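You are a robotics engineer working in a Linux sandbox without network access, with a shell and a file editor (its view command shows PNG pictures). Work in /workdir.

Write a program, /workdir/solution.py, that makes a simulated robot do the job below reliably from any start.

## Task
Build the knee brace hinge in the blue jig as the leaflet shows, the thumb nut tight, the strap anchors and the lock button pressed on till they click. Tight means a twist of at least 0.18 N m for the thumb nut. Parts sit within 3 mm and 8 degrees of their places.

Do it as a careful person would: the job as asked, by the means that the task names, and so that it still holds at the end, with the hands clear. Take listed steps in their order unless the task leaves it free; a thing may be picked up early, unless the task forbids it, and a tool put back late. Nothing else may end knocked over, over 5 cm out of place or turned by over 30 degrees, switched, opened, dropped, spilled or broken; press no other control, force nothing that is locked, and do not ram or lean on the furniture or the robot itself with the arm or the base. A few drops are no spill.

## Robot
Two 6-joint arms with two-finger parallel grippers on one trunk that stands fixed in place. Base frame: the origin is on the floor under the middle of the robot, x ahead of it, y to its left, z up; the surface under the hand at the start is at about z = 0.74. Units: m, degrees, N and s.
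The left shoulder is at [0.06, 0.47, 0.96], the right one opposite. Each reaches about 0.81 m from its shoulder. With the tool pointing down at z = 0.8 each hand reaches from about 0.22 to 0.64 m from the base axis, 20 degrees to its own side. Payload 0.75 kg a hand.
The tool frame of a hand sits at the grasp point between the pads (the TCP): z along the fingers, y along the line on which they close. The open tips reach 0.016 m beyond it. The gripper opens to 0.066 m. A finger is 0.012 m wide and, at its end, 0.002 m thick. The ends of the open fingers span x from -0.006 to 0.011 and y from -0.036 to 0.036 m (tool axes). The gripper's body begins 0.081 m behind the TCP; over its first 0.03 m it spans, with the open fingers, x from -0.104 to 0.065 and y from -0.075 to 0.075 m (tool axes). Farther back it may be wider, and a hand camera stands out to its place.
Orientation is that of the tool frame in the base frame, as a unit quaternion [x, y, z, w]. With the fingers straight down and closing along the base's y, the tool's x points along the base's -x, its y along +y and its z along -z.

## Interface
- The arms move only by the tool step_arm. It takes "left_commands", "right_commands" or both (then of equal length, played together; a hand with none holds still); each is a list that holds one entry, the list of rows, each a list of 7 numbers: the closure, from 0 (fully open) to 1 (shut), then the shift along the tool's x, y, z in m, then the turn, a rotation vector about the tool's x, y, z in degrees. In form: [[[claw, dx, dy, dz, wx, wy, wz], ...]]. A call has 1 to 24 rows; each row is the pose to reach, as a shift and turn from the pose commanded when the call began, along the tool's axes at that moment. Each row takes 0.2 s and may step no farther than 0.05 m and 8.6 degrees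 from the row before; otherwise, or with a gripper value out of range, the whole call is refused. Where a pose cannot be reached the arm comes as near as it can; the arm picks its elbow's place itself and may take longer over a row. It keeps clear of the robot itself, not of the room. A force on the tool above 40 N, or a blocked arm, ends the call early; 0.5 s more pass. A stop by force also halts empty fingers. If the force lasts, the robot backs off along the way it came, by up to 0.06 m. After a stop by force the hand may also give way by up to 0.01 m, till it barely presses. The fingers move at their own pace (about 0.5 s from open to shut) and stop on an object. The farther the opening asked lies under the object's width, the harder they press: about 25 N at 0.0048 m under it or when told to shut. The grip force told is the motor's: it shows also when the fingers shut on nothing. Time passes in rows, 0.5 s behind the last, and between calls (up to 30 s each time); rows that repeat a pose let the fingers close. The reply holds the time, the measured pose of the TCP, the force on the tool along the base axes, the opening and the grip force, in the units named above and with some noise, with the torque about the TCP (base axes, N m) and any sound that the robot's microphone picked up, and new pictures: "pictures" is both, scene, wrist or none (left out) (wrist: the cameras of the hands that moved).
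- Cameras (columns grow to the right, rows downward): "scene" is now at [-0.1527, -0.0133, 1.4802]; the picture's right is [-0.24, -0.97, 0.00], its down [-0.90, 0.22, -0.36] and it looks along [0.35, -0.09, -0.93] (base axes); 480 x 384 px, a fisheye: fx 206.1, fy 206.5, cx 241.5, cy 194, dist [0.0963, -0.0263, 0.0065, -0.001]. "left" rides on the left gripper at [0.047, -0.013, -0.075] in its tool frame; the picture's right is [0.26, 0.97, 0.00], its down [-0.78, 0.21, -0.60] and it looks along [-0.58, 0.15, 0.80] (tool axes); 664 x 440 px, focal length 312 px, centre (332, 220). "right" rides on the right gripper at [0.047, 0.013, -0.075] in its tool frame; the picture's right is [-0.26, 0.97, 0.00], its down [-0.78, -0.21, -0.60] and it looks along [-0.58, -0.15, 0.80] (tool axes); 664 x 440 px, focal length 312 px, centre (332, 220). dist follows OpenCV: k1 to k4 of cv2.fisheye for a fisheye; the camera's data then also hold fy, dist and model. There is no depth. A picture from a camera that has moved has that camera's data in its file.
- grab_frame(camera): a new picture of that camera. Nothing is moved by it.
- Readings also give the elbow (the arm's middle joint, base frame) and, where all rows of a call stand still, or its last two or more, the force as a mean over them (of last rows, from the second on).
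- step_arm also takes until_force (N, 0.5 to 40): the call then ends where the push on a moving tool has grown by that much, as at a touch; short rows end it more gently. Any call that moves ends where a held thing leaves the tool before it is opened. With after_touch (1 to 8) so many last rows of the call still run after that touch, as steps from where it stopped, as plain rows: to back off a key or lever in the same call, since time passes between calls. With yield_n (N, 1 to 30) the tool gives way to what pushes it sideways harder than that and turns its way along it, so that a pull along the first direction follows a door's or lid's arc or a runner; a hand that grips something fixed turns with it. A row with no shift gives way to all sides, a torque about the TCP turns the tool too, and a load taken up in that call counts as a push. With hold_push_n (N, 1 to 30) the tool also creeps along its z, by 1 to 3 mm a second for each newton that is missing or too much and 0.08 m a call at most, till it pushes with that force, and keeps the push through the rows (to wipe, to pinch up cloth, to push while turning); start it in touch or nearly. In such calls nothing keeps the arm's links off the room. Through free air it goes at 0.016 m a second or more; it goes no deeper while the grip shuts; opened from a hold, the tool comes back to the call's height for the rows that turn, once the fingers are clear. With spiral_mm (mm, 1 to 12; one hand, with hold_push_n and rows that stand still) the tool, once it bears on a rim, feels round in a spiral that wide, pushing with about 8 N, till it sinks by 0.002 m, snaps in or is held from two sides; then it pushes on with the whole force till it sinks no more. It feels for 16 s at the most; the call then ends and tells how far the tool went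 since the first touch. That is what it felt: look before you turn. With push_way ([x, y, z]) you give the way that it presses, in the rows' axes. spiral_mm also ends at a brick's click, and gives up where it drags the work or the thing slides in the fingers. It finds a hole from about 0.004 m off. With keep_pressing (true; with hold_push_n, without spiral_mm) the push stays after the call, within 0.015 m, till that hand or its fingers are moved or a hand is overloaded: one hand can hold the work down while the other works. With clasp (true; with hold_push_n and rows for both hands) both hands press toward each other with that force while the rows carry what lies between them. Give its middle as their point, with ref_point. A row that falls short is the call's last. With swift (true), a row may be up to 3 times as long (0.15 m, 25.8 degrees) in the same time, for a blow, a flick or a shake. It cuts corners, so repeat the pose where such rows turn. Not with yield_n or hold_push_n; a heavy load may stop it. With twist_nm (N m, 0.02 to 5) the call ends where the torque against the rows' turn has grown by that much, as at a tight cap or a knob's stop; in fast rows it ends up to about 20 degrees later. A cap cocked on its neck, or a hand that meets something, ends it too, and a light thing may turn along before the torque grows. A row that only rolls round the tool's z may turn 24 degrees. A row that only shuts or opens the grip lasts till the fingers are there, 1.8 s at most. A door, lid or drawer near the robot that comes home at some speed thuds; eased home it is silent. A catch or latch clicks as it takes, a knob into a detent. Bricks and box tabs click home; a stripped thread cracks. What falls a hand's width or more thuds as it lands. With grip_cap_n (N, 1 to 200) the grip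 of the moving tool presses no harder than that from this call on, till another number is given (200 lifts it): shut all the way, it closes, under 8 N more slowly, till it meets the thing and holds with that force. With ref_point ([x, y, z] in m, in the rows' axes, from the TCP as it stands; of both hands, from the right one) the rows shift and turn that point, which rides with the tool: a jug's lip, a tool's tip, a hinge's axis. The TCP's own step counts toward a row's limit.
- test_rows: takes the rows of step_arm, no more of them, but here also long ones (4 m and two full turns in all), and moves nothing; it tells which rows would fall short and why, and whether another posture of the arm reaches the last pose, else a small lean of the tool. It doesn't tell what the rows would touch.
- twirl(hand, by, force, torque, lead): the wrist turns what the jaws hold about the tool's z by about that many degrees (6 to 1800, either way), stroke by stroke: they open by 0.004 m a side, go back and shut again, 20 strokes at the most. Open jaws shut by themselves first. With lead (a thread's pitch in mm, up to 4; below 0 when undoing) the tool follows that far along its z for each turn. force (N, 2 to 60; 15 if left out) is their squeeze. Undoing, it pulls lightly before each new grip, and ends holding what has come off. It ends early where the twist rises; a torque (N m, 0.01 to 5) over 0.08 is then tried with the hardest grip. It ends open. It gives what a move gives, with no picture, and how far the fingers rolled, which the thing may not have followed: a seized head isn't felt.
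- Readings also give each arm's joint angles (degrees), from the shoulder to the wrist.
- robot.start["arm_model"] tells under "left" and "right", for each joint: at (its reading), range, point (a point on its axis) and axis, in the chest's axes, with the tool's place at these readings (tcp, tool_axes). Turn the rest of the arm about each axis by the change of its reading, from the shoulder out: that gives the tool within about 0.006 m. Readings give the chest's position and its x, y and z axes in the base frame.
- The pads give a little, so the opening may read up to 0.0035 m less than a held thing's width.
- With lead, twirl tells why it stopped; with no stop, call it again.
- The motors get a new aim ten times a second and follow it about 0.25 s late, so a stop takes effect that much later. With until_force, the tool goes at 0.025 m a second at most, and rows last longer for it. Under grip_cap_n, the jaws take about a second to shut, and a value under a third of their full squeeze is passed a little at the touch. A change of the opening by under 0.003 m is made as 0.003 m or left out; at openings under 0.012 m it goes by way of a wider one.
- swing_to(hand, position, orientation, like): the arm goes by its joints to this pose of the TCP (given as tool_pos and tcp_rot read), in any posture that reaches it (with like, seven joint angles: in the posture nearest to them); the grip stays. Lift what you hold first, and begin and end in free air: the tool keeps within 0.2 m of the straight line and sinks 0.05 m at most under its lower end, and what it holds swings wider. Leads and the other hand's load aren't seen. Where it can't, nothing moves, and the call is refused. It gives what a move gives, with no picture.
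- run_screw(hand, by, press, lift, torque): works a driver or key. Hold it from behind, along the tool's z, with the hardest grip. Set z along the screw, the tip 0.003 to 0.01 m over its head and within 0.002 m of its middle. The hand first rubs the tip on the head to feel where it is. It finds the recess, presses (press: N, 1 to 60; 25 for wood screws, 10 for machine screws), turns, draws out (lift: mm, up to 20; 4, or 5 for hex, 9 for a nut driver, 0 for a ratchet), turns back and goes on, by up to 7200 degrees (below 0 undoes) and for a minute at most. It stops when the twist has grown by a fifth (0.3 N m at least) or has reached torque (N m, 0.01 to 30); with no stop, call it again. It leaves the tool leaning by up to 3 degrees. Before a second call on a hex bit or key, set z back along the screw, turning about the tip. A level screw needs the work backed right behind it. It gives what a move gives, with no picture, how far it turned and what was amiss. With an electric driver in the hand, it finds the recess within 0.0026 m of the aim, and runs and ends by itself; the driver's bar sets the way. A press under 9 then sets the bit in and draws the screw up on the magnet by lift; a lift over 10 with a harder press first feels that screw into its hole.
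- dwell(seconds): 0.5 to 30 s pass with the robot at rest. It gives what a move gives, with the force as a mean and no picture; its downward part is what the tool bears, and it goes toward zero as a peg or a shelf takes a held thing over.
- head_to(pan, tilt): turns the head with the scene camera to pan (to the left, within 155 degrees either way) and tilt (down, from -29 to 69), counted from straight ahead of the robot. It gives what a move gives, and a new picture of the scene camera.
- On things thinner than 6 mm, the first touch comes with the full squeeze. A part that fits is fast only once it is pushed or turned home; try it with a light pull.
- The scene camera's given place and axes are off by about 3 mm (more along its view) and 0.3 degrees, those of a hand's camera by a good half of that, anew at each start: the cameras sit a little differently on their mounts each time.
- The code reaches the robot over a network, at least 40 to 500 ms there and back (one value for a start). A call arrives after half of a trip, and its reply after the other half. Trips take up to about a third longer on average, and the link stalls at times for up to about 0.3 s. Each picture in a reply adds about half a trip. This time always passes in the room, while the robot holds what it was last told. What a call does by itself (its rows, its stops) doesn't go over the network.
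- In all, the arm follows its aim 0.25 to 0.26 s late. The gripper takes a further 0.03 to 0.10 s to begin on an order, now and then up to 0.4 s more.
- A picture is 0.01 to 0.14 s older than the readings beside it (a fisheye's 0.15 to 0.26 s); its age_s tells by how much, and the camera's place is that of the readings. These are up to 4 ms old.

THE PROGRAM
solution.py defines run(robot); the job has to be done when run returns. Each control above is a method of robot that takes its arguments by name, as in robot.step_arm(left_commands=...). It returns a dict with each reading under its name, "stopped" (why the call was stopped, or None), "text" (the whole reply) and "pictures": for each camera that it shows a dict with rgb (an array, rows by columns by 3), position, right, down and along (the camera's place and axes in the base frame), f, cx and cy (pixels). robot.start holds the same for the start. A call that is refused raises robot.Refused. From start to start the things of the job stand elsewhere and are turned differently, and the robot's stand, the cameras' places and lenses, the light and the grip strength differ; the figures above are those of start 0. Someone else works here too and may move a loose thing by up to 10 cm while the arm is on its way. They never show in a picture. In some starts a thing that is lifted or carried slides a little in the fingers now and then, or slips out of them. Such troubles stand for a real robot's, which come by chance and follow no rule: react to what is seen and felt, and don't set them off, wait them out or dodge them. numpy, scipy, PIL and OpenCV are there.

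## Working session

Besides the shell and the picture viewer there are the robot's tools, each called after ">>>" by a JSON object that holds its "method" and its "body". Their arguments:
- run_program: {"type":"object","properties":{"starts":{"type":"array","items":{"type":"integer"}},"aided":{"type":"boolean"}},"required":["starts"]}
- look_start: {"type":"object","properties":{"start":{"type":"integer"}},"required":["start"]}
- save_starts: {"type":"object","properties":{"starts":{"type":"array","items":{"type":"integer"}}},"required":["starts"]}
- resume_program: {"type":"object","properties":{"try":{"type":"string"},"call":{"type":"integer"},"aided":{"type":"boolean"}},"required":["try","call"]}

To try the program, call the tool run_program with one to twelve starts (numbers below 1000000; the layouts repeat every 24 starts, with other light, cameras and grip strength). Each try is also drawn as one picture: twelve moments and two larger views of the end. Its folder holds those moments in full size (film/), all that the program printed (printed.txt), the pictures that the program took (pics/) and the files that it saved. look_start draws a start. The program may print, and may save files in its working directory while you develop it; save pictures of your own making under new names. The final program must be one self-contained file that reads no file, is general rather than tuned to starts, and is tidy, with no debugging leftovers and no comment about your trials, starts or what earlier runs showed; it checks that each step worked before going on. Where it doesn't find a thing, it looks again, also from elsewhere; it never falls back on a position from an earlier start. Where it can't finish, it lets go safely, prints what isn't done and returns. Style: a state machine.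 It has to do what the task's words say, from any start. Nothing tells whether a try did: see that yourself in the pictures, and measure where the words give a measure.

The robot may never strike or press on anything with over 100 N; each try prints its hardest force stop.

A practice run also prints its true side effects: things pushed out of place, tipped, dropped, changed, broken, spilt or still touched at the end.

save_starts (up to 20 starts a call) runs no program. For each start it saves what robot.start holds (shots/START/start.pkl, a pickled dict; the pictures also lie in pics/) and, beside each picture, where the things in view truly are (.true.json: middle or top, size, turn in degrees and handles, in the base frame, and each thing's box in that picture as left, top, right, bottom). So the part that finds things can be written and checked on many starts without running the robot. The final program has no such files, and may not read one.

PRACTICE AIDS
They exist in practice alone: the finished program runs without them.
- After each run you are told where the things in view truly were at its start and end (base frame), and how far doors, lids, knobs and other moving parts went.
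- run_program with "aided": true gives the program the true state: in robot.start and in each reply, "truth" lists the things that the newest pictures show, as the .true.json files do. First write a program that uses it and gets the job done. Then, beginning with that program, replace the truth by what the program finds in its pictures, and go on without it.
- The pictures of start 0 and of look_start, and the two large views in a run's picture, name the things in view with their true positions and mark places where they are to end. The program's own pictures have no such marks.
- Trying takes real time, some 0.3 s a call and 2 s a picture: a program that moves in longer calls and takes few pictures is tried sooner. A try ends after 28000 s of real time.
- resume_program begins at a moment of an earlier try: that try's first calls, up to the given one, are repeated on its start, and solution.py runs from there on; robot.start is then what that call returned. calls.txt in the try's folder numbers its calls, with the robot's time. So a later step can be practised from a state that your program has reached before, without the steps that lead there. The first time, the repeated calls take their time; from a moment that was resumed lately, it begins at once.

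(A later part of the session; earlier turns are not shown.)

>>> {"method": "run_program", "body": {"starts": [31,33,38,39,40,41,42,43,20,21,22,23], "aided": false}}

```text
start 31: the program ran to its end; ended at 1442 s after 826 calls; force stops 0; side effects: none; picture: runs/030_start31/film.png
truly, at the start (base frame, m): round knee pad middle [0.653, 0.318, 0.745], turned -81.0 degrees; hinge hub middle [0.785, 0.383, 0.763], turned -62.0 degrees; nylon washer middle [0.435, -0.029, 0.759], turned -89.0 degrees; long thigh bar middle [0.431, 0.14, 0.764], turned -89.0 degrees; nylon washer middle [0.378, -0.03, 0.759], turned -89.0 degrees; short calf bar middle [0.376, 0.147, 0.76], turned -89.0 degrees; nylon washer middle [0.436, -0.089, 0.759], turned -89.0 degrees; angle plate middle [0.413, -0.209, 0.762], turned -89.0 degrees; green stop pin middle [0.379, -0.091, 0.765], turned -89.0 degrees; red stop pin middle [0.38, -0.133, 0.765], turned -89.0 degrees; padded cuff middle [0.433, 0.317, 0.753], turned -89.0 degrees; padded cuff middle [0.456, 0.392, 0.753], turned -84.0 degrees; padded cuff middle [0.398, -0.327, 0.753], turned -82.0 degrees; padded cuff middle [0.445, -0.442, 0.753], turned -90.0 degrees; thumb nut middle [0.764, -0.292, 0.752], turned -62.0 degrees; lock button middle [0.698, -0.434, 0.747], turned -58.0 degrees
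truly, at the end (base frame, m): round knee pad middle [0.593, 0.01, 0.757], turned -15.0 degrees; hinge hub middle [0.6, 0.01, 0.786], turned -92.0 degrees; nylon washer middle [0.592, 0.011, 0.777], turned -44.0 degrees; long thigh bar middle [0.592, 0.114, 0.778], turned -90.0 degrees; short calf bar middle [0.592, -0.083, 0.78], turned -90.0 degrees; angle plate middle [0.599, 0.01, 0.789], turned -92.0 degrees; padded cuff middle [0.591, 0.115, 0.772], turned 90.0 degrees; padded cuff middle [0.592, 0.205, 0.772], turned -90.0 degrees; padded cuff middle [0.593, -0.165, 0.779], turned -90.0 degrees; padded cuff middle [0.593, -0.085, 0.779], turned -90.0 degrees; thumb nut middle [0.592, 0.011, 0.805], turned -60.0 degrees; lock button middle [0.592, 0.065, 0.779], turned 89.0 degrees; strap anchor middle [0.591, 0.115, 0.779], turned -90.0 degrees; strap anchor middle [0.592, 0.205, 0.779], turned -89.0 degrees; strap anchor middle [0.593, -0.085, 0.786], turned -89.0 degrees; strap anchor middle [0.593, -0.165, 0.786], turned -89.0 degrees
The hinge is built.

start 33: the program ran to its end; ended at 1255 s after 816 calls; force stops 0; side effects: none; picture: runs/030_start33/film.png
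truly, at the start (base frame, m): round knee pad middle [0.715, 0.298, 0.745], turned -75.0 degrees; hinge hub middle [0.738, 0.427, 0.763], turned -95.0 degrees; nylon washer middle [0.476, -0.032, 0.759], turned -89.0 degrees; long thigh bar middle [0.474, 0.137, 0.764], turned -89.0 degrees; nylon washer middle [0.419, -0.033, 0.759], turned -89.0 degrees; short calf bar middle [0.419, 0.144, 0.76], turned -89.0 degrees; nylon washer middle [0.477, -0.092, 0.759], turned -89.0 degrees; angle plate middle [0.453, -0.213, 0.762], turned -89.0 degrees; green stop pin middle [0.42, -0.094, 0.765], turned -89.0 degrees; red stop pin middle [0.421, -0.136, 0.765], turned -89.0 degrees; padded cuff middle [0.435, 0.318, 0.753], turned -83.0 degrees; padded cuff middle [0.433, 0.448, 0.753], turned -79.0 degrees; padded cuff middle [0.457, -0.317, 0.753], turned -75.0 degrees; padded cuff middle [0.43, -0.427, 0.753], turned -70.0 degrees; thumb nut middle [0.743, -0.287, 0.752], turned -114.0 degrees; lock button middle [0.712, -0.402, 0.747], turned -96.0 degrees
truly, at the end (base frame, m): round knee pad middle [0.592, 0.01, 0.757], turned -47.0 degrees; hinge hub middle [0.6, 0.01, 0.786], turned -92.0 degrees; nylon washer middle [0.592, 0.01, 0.777], turned -52.0 degrees; long thigh bar middle [0.591, 0.115, 0.778], turned -90.0 degrees; short calf bar middle [0.592, -0.083, 0.78], turned -90.0 degrees; angle plate middle [0.599, 0.01, 0.789], turned -91.0 degrees; padded cuff middle [0.592, 0.115, 0.772], turned 90.0 degrees; padded cuff middle [0.592, 0.205, 0.772], turned -90.0 degrees; padded cuff middle [0.593, -0.084, 0.779], turned -90.0 degrees; padded cuff middle [0.593, -0.164, 0.779], turned -90.0 degrees; thumb nut middle [0.592, 0.011, 0.805], turned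 -129.0 degrees; lock button middle [0.592, 0.066, 0.779], turned 89.0 degrees; strap anchor middle [0.592, 0.205, 0.779], turned -90.0 degrees; strap anchor middle [0.592, 0.115, 0.779], turned -90.0 degrees; strap anchor middle [0.593, -0.084, 0.786], turned -89.0 degrees; strap anchor middle [0.593, -0.164, 0.786], turned -90.0 degrees
The hinge is built.

start 38: the program ran to its end; ended at 1338 s after 903 calls; force stops 0; side effects: none; picture: runs/030_start38/film.png
truly, at the start (base frame, m): round knee pad middle [0.688, 0.297, 0.745], turned -89.0 degrees; hinge hub middle [0.77, 0.399, 0.763], turned -76.0 degrees; nylon washer middle [0.455, -0.014, 0.759], turned -95.0 degrees; long thigh bar middle [0.47, 0.154, 0.764], turned -95.0 degrees; nylon washer middle [0.398, -0.009, 0.759], turned -95.0 degrees; short calf bar middle [0.416, 0.167, 0.76], turned -95.0 degrees; nylon washer middle [0.449, -0.074, 0.759], turned -95.0 degrees; angle plate middle [0.412, -0.191, 0.762], turned -95.0 degrees; green stop pin middle [0.392, -0.069, 0.765], turned -95.0 degrees; red stop pin middle [0.388, -0.111, 0.765], turned -95.0 degrees; padded cuff middle [0.449, 0.331, 0.753], turned -94.0 degrees; padded cuff middle [0.421, 0.444, 0.753], turned -87.0 degrees; padded cuff middle [0.43, -0.308, 0.753], turned -79.0 degrees; padded cuff middle [0.439, -0.41, 0.753], turned -105.0 degrees; thumb nut middle [0.638, -0.274, 0.752], turned -118.0 degrees; lock button middle [0.706, -0.348, 0.747], turned -78.0 degrees
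truly, at the end (base frame, m): round knee pad middle [0.592, 0.009, 0.757], turned -116.0 degrees; hinge hub middle [0.6, 0.01, 0.786], turned -92.0 degrees; nylon washer middle [0.592, 0.011, 0.777], turned -110.0 degrees; long thigh bar middle [0.591, 0.115, 0.778], turned -90.0 degrees; short calf bar middle [0.592, -0.083, 0.78], turned -90.0 degrees; angle plate middle [0.599, 0.011, 0.789], turned -91.0 degrees; padded cuff middle [0.592, 0.115, 0.772], turned -90.0 degrees; padded cuff middle [0.592, 0.205, 0.772], turned -90.0 degrees; padded cuff middle [0.593, -0.085, 0.779], turned -90.0 degrees; padded cuff middle [0.592, -0.165, 0.779], turned -90.0 degrees; thumb nut middle [0.592, 0.011, 0.805], turned -170.0 degrees; lock button middle [0.591, 0.066, 0.779], turned 90.0 degrees; strap anchor middle [0.592, 0.205, 0.779], turned -90.0 degrees; strap anchor middle [0.592, 0.115, 0.779], turned -90.0 degrees; strap anchor middle [0.593, -0.085, 0.786], turned -91.0 degrees; strap anchor middle [0.592, -0.165, 0.786], turned -91.0 degrees
The hinge is built.

start 39: the program ran to its end; ended at 1348 s after 791 calls; force stops 0; side effects: none; picture: runs/030_start39/film.png
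truly, at the start (base frame, m): round knee pad middle [0.738, 0.335, 0.745], turned -65.0 degrees; hinge hub middle [0.782, 0.426, 0.763], turned -91.0 degrees; nylon washer middle [0.47, -0.01, 0.759], turned -86.0 degrees; long thigh bar middle [0.458, 0.159, 0.764], turned -86.0 degrees; nylon washer middle [0.413, -0.014, 0.759], turned -86.0 degrees; short calf bar middle [0.403, 0.163, 0.76], turned -86.0 degrees; nylon washer middle [0.474, -0.069, 0.759], turned -86.0 degrees; angle plate middle [0.457, -0.191, 0.762], turned -86.0 degrees; green stop pin middle [0.417, -0.074, 0.765], turned -86.0 degrees; red stop pin middle [0.42, -0.116, 0.765], turned -86.0 degrees; padded cuff middle [0.445, 0.328, 0.753], turned -85.0 degrees; padded cuff middle [0.422, 0.465, 0.753], turned -128.0 degrees; padded cuff middle [0.455, -0.302, 0.753], turned -79.0 degrees; padded cuff middle [0.418, -0.396, 0.753], turned -89.0 degrees; thumb nut middle [0.69, -0.292, 0.752], turned -120.0 degrees; lock button middle [0.75, -0.399, 0.747], turned -116.0 degrees
truly, at the end (base frame, m): round knee pad middle [0.593, 0.009, 0.757], turned -83.0 degrees; hinge hub middle [0.6, 0.011, 0.786], turned -92.0 degrees; nylon washer middle [0.592, 0.01, 0.777], turned -53.0 degrees; long thigh bar middle [0.592, 0.114, 0.778], turned -90.0 degrees; short calf bar middle [0.592, -0.083, 0.78], turned -90.0 degrees; angle plate middle [0.599, 0.01, 0.789], turned -91.0 degrees; padded cuff middle [0.592, 0.115, 0.772], turned -90.0 degrees; padded cuff middle [0.592, 0.205, 0.772], turned -90.0 degrees; padded cuff middle [0.593, -0.085, 0.779], turned -90.0 degrees; padded cuff middle [0.592, -0.165, 0.779], turned -90.0 degrees; thumb nut middle [0.592, 0.011, 0.805], turned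 -156.0 degrees; lock button middle [0.592, 0.065, 0.779], turned 89.0 degrees; strap anchor middle [0.592, 0.205, 0.779], turned -90.0 degrees; strap anchor middle [0.592, 0.115, 0.779], turned -90.0 degrees; strap anchor middle [0.593, -0.085, 0.786], turned -90.0 degrees; strap anchor middle [0.592, -0.165, 0.786], turned -92.0 degrees
The hinge is built.

start 40: the program ran to its end; ended at 1252 s after 848 calls; force stops 0; side effects: none; picture: runs/030_start40/film.png
truly, at the start (base frame, m): round knee pad middle [0.71, 0.301, 0.745], turned -98.0 degrees; hinge hub middle [0.671, 0.421, 0.763], turned -87.0 degrees; nylon washer middle [0.464, -0.021, 0.759], turned -91.0 degrees; long thigh bar middle [0.467, 0.147, 0.764], turned -91.0 degrees; nylon washer middle [0.407, -0.02, 0.759], turned -91.0 degrees; short calf bar middle [0.413, 0.157, 0.76], turned -91.0 degrees; nylon washer middle [0.463, -0.081, 0.759], turned -91.0 degrees; angle plate middle [0.435, -0.201, 0.762], turned -91.0 degrees; green stop pin middle [0.406, -0.081, 0.765], turned -91.0 degrees; red stop pin middle [0.405, -0.123, 0.765], turned -91.0 degrees; padded cuff middle [0.405, 0.312, 0.753], turned -92.0 degrees; padded cuff middle [0.416, 0.454, 0.753], turned -93.0 degrees; padded cuff middle [0.403, -0.305, 0.753], turned -84.0 degrees; padded cuff middle [0.447, -0.453, 0.753], turned -93.0 degrees; thumb nut middle [0.696, -0.204, 0.752], turned -120.0 degrees; lock button middle [0.673, -0.313, 0.747], turned -122.0 degrees
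truly, at the end (base frame, m): round knee pad middle [0.593, 0.01, 0.757], turned -74.0 degrees; hinge hub middle [0.6, 0.01, 0.786], turned -92.0 degrees; nylon washer middle [0.592, 0.011, 0.777], turned -61.0 degrees; long thigh bar middle [0.592, 0.115, 0.778], turned -90.0 degrees; short calf bar middle [0.592, -0.082, 0.78], turned -90.0 degrees; angle plate middle [0.6, 0.011, 0.789], turned -93.0 degrees; padded cuff middle [0.592, 0.115, 0.772], turned 90.0 degrees; padded cuff middle [0.592, 0.205, 0.772], turned -91.0 degrees; padded cuff middle [0.592, -0.165, 0.779], turned -89.0 degrees; padded cuff middle [0.593, -0.085, 0.779], turned -90.0 degrees; thumb nut middle [0.592, 0.011, 0.805], turned -158.0 degrees; lock button middle [0.592, 0.066, 0.779], turned 90.0 degrees; strap anchor middle [0.592, 0.115, 0.779], turned -90.0 degrees; strap anchor middle [0.592, 0.205, 0.779], turned -90.0 degrees; strap anchor middle [0.593, -0.085, 0.786], turned -89.0 degrees; strap anchor middle [0.592, -0.165, 0.786], turned -89.0 degrees
The hinge is built.

start 41: the program ran to its end; ended at 1409 s after 802 calls; force stops 0; side effects: none; picture: runs/030_start41/film.png
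truly, at the start (base frame, m): round knee pad middle [0.732, 0.315, 0.745], turned -97.0 degrees; hinge hub middle [0.72, 0.455, 0.763], turned -77.0 degrees; nylon washer middle [0.481, -0.004, 0.759], turned -90.0 degrees; long thigh bar middle [0.481, 0.165, 0.764], turned -90.0 degrees; nylon washer middle [0.424, -0.004, 0.759], turned -90.0 degrees; short calf bar middle [0.426, 0.173, 0.76], turned -90.0 degrees; nylon washer middle [0.482, -0.064, 0.759], turned -90.0 degrees; angle plate middle [0.457, -0.184, 0.762], turned -90.0 degrees; green stop pin middle [0.425, -0.065, 0.765], turned -90.0 degrees; red stop pin middle [0.425, -0.107, 0.765], turned -90.0 degrees; padded cuff middle [0.413, 0.342, 0.753], turned -83.0 degrees; padded cuff middle [0.403, 0.456, 0.753], turned -88.0 degrees; padded cuff middle [0.408, -0.293, 0.753], turned -106.0 degrees; padded cuff middle [0.455, -0.406, 0.753], turned -91.0 degrees; thumb nut middle [0.693, -0.294, 0.752], turned -105.0 degrees; strap anchor middle [0.577, 0.322, 0.747], turned -84.0 degrees
truly, at the end (base frame, m): round knee pad middle [0.592, 0.009, 0.757], turned -76.0 degrees; hinge hub middle [0.6, 0.011, 0.786], turned -92.0 degrees; nylon washer middle [0.592, 0.011, 0.777], turned -59.0 degrees; long thigh bar middle [0.592, 0.115, 0.778], turned -90.0 degrees; short calf bar middle [0.592, -0.082, 0.78], turned -90.0 degrees; angle plate middle [0.599, 0.011, 0.789], turned -91.0 degrees; padded cuff middle [0.592, 0.115, 0.772], turned 90.0 degrees; padded cuff middle [0.592, 0.205, 0.772], turned -90.0 degrees; padded cuff middle [0.593, -0.084, 0.779], turned -90.0 degrees; padded cuff middle [0.592, -0.165, 0.779], turned -90.0 degrees; thumb nut middle [0.592, 0.011, 0.805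], turned -162.0 degrees; lock button middle [0.592, 0.066, 0.779], turned 89.0 degrees; strap anchor middle [0.592, 0.205, 0.779], turned -89.0 degrees; strap anchor middle [0.592, 0.115, 0.779], turned -90.0 degrees; strap anchor middle [0.593, -0.084, 0.786], turned -89.0 degrees; strap anchor middle [0.592, -0.165, 0.786], turned -89.0 degrees
The hinge is built.

start 42: the program ran to its end; ended at 1212 s after 775 calls; force stops 0; side effects: none; picture: runs/030_start42/film.png
truly, at the start (base frame, m): round knee pad middle [0.667, 0.329, 0.745], turned -90.0 degrees; hinge hub middle [0.695, 0.446, 0.763], turned -68.0 degrees; long thigh bar middle [0.483, 0.156, 0.764], turned -90.0 degrees; nylon washer middle [0.425, -0.013, 0.759], turned -90.0 degrees; short calf bar middle [0.428, 0.164, 0.76], turned -90.0 degrees; nylon washer middle [0.482, -0.073, 0.759], turned -90.0 degrees; angle plate middle [0.456, -0.193, 0.762], turned -90.0 degrees; green stop pin middle [0.425, -0.074, 0.765], turned -90.0 degrees; red stop pin middle [0.425, -0.116, 0.765], turned -90.0 degrees; padded cuff middle [0.407, 0.341, 0.753], turned -84.0 degrees; padded cuff middle [0.433, 0.469, 0.753], turned -104.0 degrees; padded cuff middle [0.445, -0.317, 0.753], turned -83.0 degrees; padded cuff middle [0.455, -0.441, 0.753], turned -83.0 degrees; thumb nut middle [0.773, -0.303, 0.752], turned -104.0 degrees; lock button middle [0.628, -0.323, 0.747], turned -104.0 degrees; strap anchor middle [0.586, 0.332, 0.747], turned -75.0 degrees
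truly, at the end (base frame, m): round knee pad middle [0.592, 0.008, 0.757], turned -58.0 degrees; hinge hub middle [0.6, 0.01, 0.786], turned -90.0 degrees; nylon washer middle [0.593, 0.01, 0.777], turned -62.0 degrees; long thigh bar middle [0.592, 0.113, 0.778], turned -89.0 degrees; short calf bar middle [0.592, -0.083, 0.78], turned -90.0 degrees; angle plate middle [0.598, 0.006, 0.789], turned -121.0 degrees; green stop pin middle [0.581, 0.028, 0.786], turned -76.0 degrees; padded cuff middle [0.592, 0.114, 0.772], turned 90.0 degrees; padded cuff middle [0.591, 0.204, 0.772], turned -90.0 degrees; padded cuff middle [0.593, -0.165, 0.779], turned -89.0 degrees; padded cuff middle [0.593, -0.085, 0.779], turned -90.0 degrees; thumb nut middle [0.593, 0.01, 0.805], turned -129.0 degrees; lock button middle [0.592, 0.064, 0.779], turned 91.0 degrees; strap anchor middle [0.592, 0.114, 0.779], turned -88.0 degrees; strap anchor middle [0.591, 0.204, 0.779], turned -89.0 degrees; strap anchor middle [0.593, -0.085, 0.786], turned -90.0 degrees
The hinge is built.

start 43: the program ran to its end; ended at 2009 s after 1265 calls; force stops 0; side effects: none; picture: runs/030_start43/film.png
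truly, at the start (base frame, m): round knee pad middle [0.692, 0.334, 0.745], turned -64.0 degrees; hinge hub middle [0.789, 0.343, 0.763], turned -105.0 degrees; nylon washer middle [0.475, -0.024, 0.759], turned -87.0 degrees; long thigh bar middle [0.468, 0.145, 0.764], turned -87.0 degrees; nylon washer middle [0.418, -0.026, 0.759], turned -87.0 degrees; short calf bar middle [0.412, 0.15, 0.76], turned -87.0 degrees; nylon washer middle [0.478, -0.084, 0.759], turned -87.0 degrees; angle plate middle [0.458, -0.205, 0.762], turned -87.0 degrees; green stop pin middle [0.421, -0.087, 0.765], turned -87.0 degrees; red stop pin middle [0.423, -0.129, 0.765], turned -87.0 degrees; padded cuff middle [0.413, 0.31, 0.753], turned -91.0 degrees; padded cuff middle [0.422, 0.4, 0.753], turned -64.0 degrees; padded cuff middle [0.441, -0.312, 0.753], turned -96.0 degrees; padded cuff middle [0.458, -0.415, 0.753], turned -86.0 degrees; thumb nut middle [0.564, -0.248, 0.752], turned -98.0 degrees; strap anchor middle [0.566, 0.363, 0.747], turned -110.0 degrees
truly, at the end (base frame, m): round knee pad middle [0.592, 0.009, 0.757], turned -116.0 degrees; hinge hub middle [0.6, 0.01, 0.786], turned -92.0 degrees; nylon washer middle [0.591, 0.011, 0.777], turned -99.0 degrees; long thigh bar middle [0.592, 0.115, 0.778], turned -90.0 degrees; short calf bar middle [0.592, -0.083, 0.78], turned -90.0 degrees; angle plate middle [0.599, 0.01, 0.789], turned -91.0 degrees; padded cuff middle [0.592, 0.205, 0.772], turned -91.0 degrees; padded cuff middle [0.592, 0.116, 0.772], turned -90.0 degrees; padded cuff middle [0.593, -0.084, 0.779], turned 90.0 degrees; padded cuff middle [0.592, -0.164, 0.779], turned -90.0 degrees; thumb nut middle [0.592, 0.011, 0.805], turned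 159.0 degrees; lock button middle [0.592, 0.066, 0.779], turned 90.0 degrees; strap anchor middle [0.592, 0.205, 0.779], turned -91.0 degrees; strap anchor middle [0.592, 0.116, 0.779], turned -90.0 degrees; strap anchor middle [0.593, -0.084, 0.786], turned -89.0 degrees; strap anchor middle [0.592, -0.164, 0.786], turned -89.0 degrees
The hinge is built.

start 20: the program ran to its end; ended at 1200 s after 817 calls; force stops 0; side effects: none; picture: runs/030_start20/film.png
truly, at the start (base frame, m): round knee pad middle [0.695, 0.356, 0.745], turned -72.0 degrees; hinge hub middle [0.682, 0.461, 0.763], turned -99.0 degrees; nylon washer middle [0.478, 0.019, 0.759], turned -88.0 degrees; long thigh bar middle [0.472, 0.188, 0.764], turned -88.0 degrees; nylon washer middle [0.421, 0.017, 0.759], turned -88.0 degrees; short calf bar middle [0.417, 0.194, 0.76], turned -88.0 degrees; nylon washer middle [0.481, -0.041, 0.759], turned -88.0 degrees; angle plate middle [0.46, -0.162, 0.762], turned -88.0 degrees; green stop pin middle [0.424, -0.044, 0.765], turned -88.0 degrees; red stop pin middle [0.425, -0.086, 0.765], turned -88.0 degrees; padded cuff middle [0.431, 0.36, 0.753], turned -86.0 degrees; padded cuff middle [0.493, 0.534, 0.753], turned -97.0 degrees; padded cuff middle [0.461, -0.264, 0.753], turned -94.0 degrees; padded cuff middle [0.412, -0.355, 0.753], turned -95.0 degrees; thumb nut middle [0.713, -0.25, 0.752], turned -103.0 degrees; lock button middle [0.776, -0.354, 0.747], turned -100.0 degrees
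truly, at the end (base frame, m): round knee pad middle [0.592, 0.06, 0.757], turned -57.0 degrees; hinge hub middle [0.6, 0.06, 0.786], turned -91.0 degrees; nylon washer middle [0.592, 0.06, 0.777], turned -109.0 degrees; long thigh bar middle [0.592, 0.164, 0.778], turned -89.0 degrees; short calf bar middle [0.592, -0.033, 0.78], turned -90.0 degrees; angle plate middle [0.598, 0.056, 0.789], turned -121.0 degrees; padded cuff middle [0.592, 0.255, 0.772], turned -91.0 degrees; padded cuff middle [0.592, 0.165, 0.772], turned -90.0 degrees; padded cuff middle [0.593, -0.035, 0.779], turned -90.0 degrees; padded cuff middle [0.593, -0.115, 0.779], turned -90.0 degrees; thumb nut middle [0.593, 0.06, 0.805], turned -100.0 degrees; lock button middle [0.592, 0.115, 0.779], turned 90.0 degrees; strap anchor middle [0.592, 0.165, 0.779], turned -89.0 degrees; strap anchor middle [0.592, 0.255, 0.779], turned -89.0 degrees; strap anchor middle [0.593, -0.035, 0.786], turned -90.0 degrees; strap anchor middle [0.593, -0.115, 0.786], turned -89.0 degrees
The hinge is built.

start 21: the program ran to its end; ended at 1267 s after 791 calls; force stops 0; side effects: none; picture: runs/030_start21/film.png
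truly, at the start (base frame, m): round knee pad middle [0.685, 0.28, 0.745], turned -68.0 degrees; hinge hub middle [0.671, 0.454, 0.763], turned -88.0 degrees; nylon washer middle [0.447, -0.007, 0.759], turned -89.0 degrees; long thigh bar middle [0.443, 0.162, 0.764], turned -89.0 degrees; nylon washer middle [0.39, -0.008, 0.759], turned -89.0 degrees; short calf bar middle [0.388, 0.169, 0.76], turned -89.0 degrees; nylon washer middle [0.448, -0.067, 0.759], turned -89.0 degrees; angle plate middle [0.425, -0.187, 0.762], turned -89.0 degrees; green stop pin middle [0.391, -0.069, 0.765], turned -89.0 degrees; red stop pin middle [0.392, -0.111, 0.765], turned -89.0 degrees; padded cuff middle [0.423, 0.345, 0.753], turned -90.0 degrees; padded cuff middle [0.453, 0.477, 0.753], turned -79.0 degrees; padded cuff middle [0.414, -0.309, 0.753], turned -77.0 degrees; padded cuff middle [0.44, -0.425, 0.753], turned -105.0 degrees; thumb nut middle [0.675, -0.322, 0.752], turned -69.0 degrees; strap anchor middle [0.562, 0.319, 0.747], turned -84.0 degrees
truly, at the end (base frame, m): round knee pad middle [0.593, 0.01, 0.757], turned -47.0 degrees; hinge hub middle [0.6, 0.011, 0.786], turned -92.0 degrees; nylon washer middle [0.592, 0.011, 0.777], turned -52.0 degrees; long thigh bar middle [0.592, 0.115, 0.778], turned -90.0 degrees; short calf bar middle [0.592, -0.082, 0.78], turned -90.0 degrees; angle plate middle [0.599, 0.011, 0.789], turned -93.0 degrees; padded cuff middle [0.592, 0.205, 0.772], turned -90.0 degrees; padded cuff middle [0.593, 0.115, 0.772], turned -90.0 degrees; padded cuff middle [0.592, -0.165, 0.779], turned -91.0 degrees; padded cuff middle [0.593, -0.084, 0.779], turned 90.0 degrees; thumb nut middle [0.592, 0.011, 0.805], turned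 -117.0 degrees; lock button middle [0.592, 0.066, 0.779], turned 90.0 degrees; strap anchor middle [0.593, 0.115, 0.779], turned -90.0 degrees; strap anchor middle [0.592, 0.205, 0.779], turned -90.0 degrees; strap anchor middle [0.593, -0.084, 0.786], turned -90.0 degrees; strap anchor middle [0.592, -0.165, 0.786], turned -89.0 degrees
The hinge is built.

start 22: the program ran to its end; ended at 1305 s after 829 calls; force stops 0; side effects: none; picture: runs/030_start22/film.png
truly, at the start (base frame, m): round knee pad middle [0.638, 0.343, 0.745], turned -73.0 degrees; hinge hub middle [0.736, 0.444, 0.763], turned -116.0 degrees; nylon washer middle [0.484, -0.003, 0.759], turned -91.0 degrees; long thigh bar middle [0.485, 0.165, 0.764], turned -91.0 degrees; nylon washer middle [0.427, -0.003, 0.759], turned -91.0 degrees; short calf bar middle [0.43, 0.174, 0.76], turned -91.0 degrees; nylon washer middle [0.483, -0.063, 0.759], turned -91.0 degrees; angle plate middle [0.456, -0.183, 0.762], turned -91.0 degrees; green stop pin middle [0.426, -0.064, 0.765], turned -91.0 degrees; red stop pin middle [0.426, -0.106, 0.765], turned -91.0 degrees; padded cuff middle [0.399, 0.331, 0.753], turned -87.0 degrees; padded cuff middle [0.429, 0.416, 0.753], turned -101.0 degrees; padded cuff middle [0.422, -0.303, 0.753], turned -76.0 degrees; padded cuff middle [0.428, -0.403, 0.753], turned -119.0 degrees; thumb nut middle [0.627, -0.33, 0.752], turned -106.0 degrees; lock button middle [0.73, -0.268, 0.747], turned -124.0 degrees
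truly, at the end (base frame, m): round knee pad middle [0.592, 0.009, 0.757], turned -134.0 degrees; hinge hub middle [0.6, 0.01, 0.786], turned -91.0 degrees; nylon washer middle [0.592, 0.01, 0.777], turned -116.0 degrees; long thigh bar middle [0.591, 0.114, 0.778], turned -90.0 degrees; short calf bar middle [0.592, -0.083, 0.78], turned -90.0 degrees; angle plate middle [0.599, 0.01, 0.789], turned -91.0 degrees; padded cuff middle [0.591, 0.205, 0.772], turned -90.0 degrees; padded cuff middle [0.592, 0.114, 0.772], turned -90.0 degrees; padded cuff middle [0.592, -0.165, 0.779], turned -89.0 degrees; padded cuff middle [0.593, -0.085, 0.779], turned -90.0 degrees; thumb nut middle [0.593, 0.01, 0.805], turned 163.0 degrees; lock button middle [0.592, 0.065, 0.779], turned 90.0 degrees; strap anchor middle [0.591, 0.205, 0.779], turned -90.0 degrees; strap anchor middle [0.592, 0.114, 0.779], turned -90.0 degrees; strap anchor middle [0.593, -0.085, 0.786], turned -91.0 degrees; strap anchor middle [0.592, -0.165, 0.786], turned -90.0 degrees
The hinge is built.

start 23: the program ran to its end; ended at 1481 s after 818 calls; force stops 0; side effects: none; picture: runs/030_start23/film.png
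truly, at the start (base frame, m): round knee pad middle [0.696, 0.318, 0.745], turned -89.0 degrees; hinge hub middle [0.784, 0.371, 0.763], turned -92.0 degrees; nylon washer middle [0.458, -0.031, 0.759], turned -93.0 degrees; long thigh bar middle [0.467, 0.138, 0.764], turned -93.0 degrees; nylon washer middle [0.401, -0.027, 0.759], turned -93.0 degrees; short calf bar middle [0.413, 0.149, 0.76], turned -93.0 degrees; nylon washer middle [0.454, -0.09, 0.759], turned -93.0 degrees; angle plate middle [0.422, -0.209, 0.762], turned -93.0 degrees; green stop pin middle [0.397, -0.088, 0.765], turned -93.0 degrees; red stop pin middle [0.395, -0.13, 0.765], turned -93.0 degrees; padded cuff middle [0.42, 0.331, 0.753], turned -105.0 degrees; padded cuff middle [0.43, 0.416, 0.753], turned -96.0 degrees; padded cuff middle [0.405, -0.327, 0.753], turned -91.0 degrees; padded cuff middle [0.451, -0.454, 0.753], turned -93.0 degrees; thumb nut middle [0.564, -0.254, 0.752], turned -76.0 degrees; lock button middle [0.762, -0.339, 0.747], turned -111.0 degrees
truly, at the end (base frame, m): round knee pad middle [0.592, 0.009, 0.757], turned -38.0 degrees; hinge hub middle [0.601, 0.01, 0.786], turned -91.0 degrees; nylon washer middle [0.593, 0.01, 0.777], turned -62.0 degrees; long thigh bar middle [0.593, 0.114, 0.778], turned -90.0 degrees; short calf bar middle [0.592, -0.083, 0.78], turned -90.0 degrees; angle plate middle [0.6, 0.01, 0.789], turned -90.0 degrees; padded cuff middle [0.593, 0.115, 0.772], turned -90.0 degrees; padded cuff middle [0.593, 0.204, 0.772], turned -90.0 degrees; padded cuff middle [0.592, -0.085, 0.779], turned 90.0 degrees; padded cuff middle [0.592, -0.165, 0.779], turned -90.0 degrees; thumb nut middle [0.593, 0.01, 0.805], turned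 -154.0 degrees; lock button middle [0.593, 0.065, 0.779], turned -90.0 degrees; strap anchor middle [0.593, 0.204, 0.779], turned -89.0 degrees; strap anchor middle [0.593, 0.115, 0.779], turned -90.0 degrees; strap anchor middle [0.592, -0.085, 0.786], turned -89.0 degrees; strap anchor middle [0.592, -0.165, 0.786], turned -91.0 degrees
The hinge is built.
```

```bash
cd /workdir; ls runs | tail -14; wc -l solution.py src/*.py; ls runs/030_start42 | head; ls runs/030_start42/pics | wc -l; tail -5 runs/030_start42/calls.txt
```

```text
029_start6
029_start8
030_start20
030_start21
030_start22
030_start23
030_start31
030_start33
030_start38
030_start39
030_start40
030_start41
030_start42
030_start43
  2165 solution.py
   199 src/a_geometry.py
   137 src/b_models.py
   352 src/c_vision.py
    63 src/d_arm_model.py
   156 src/e_belief.py
   266 src/f_arm.py
   196 src/g_scene.py
   259 src/h_plan.py
   560 src/i_job.py
  4353 total
calls.txt
film
film.png
pics
printed.txt
solution.py
382
771 1202.7 s step_arm
772 1205.5 s step_arm
773 1207.3 s step_arm
774 1207.4 s grab_frame
775 1212.0 s step_arm
```

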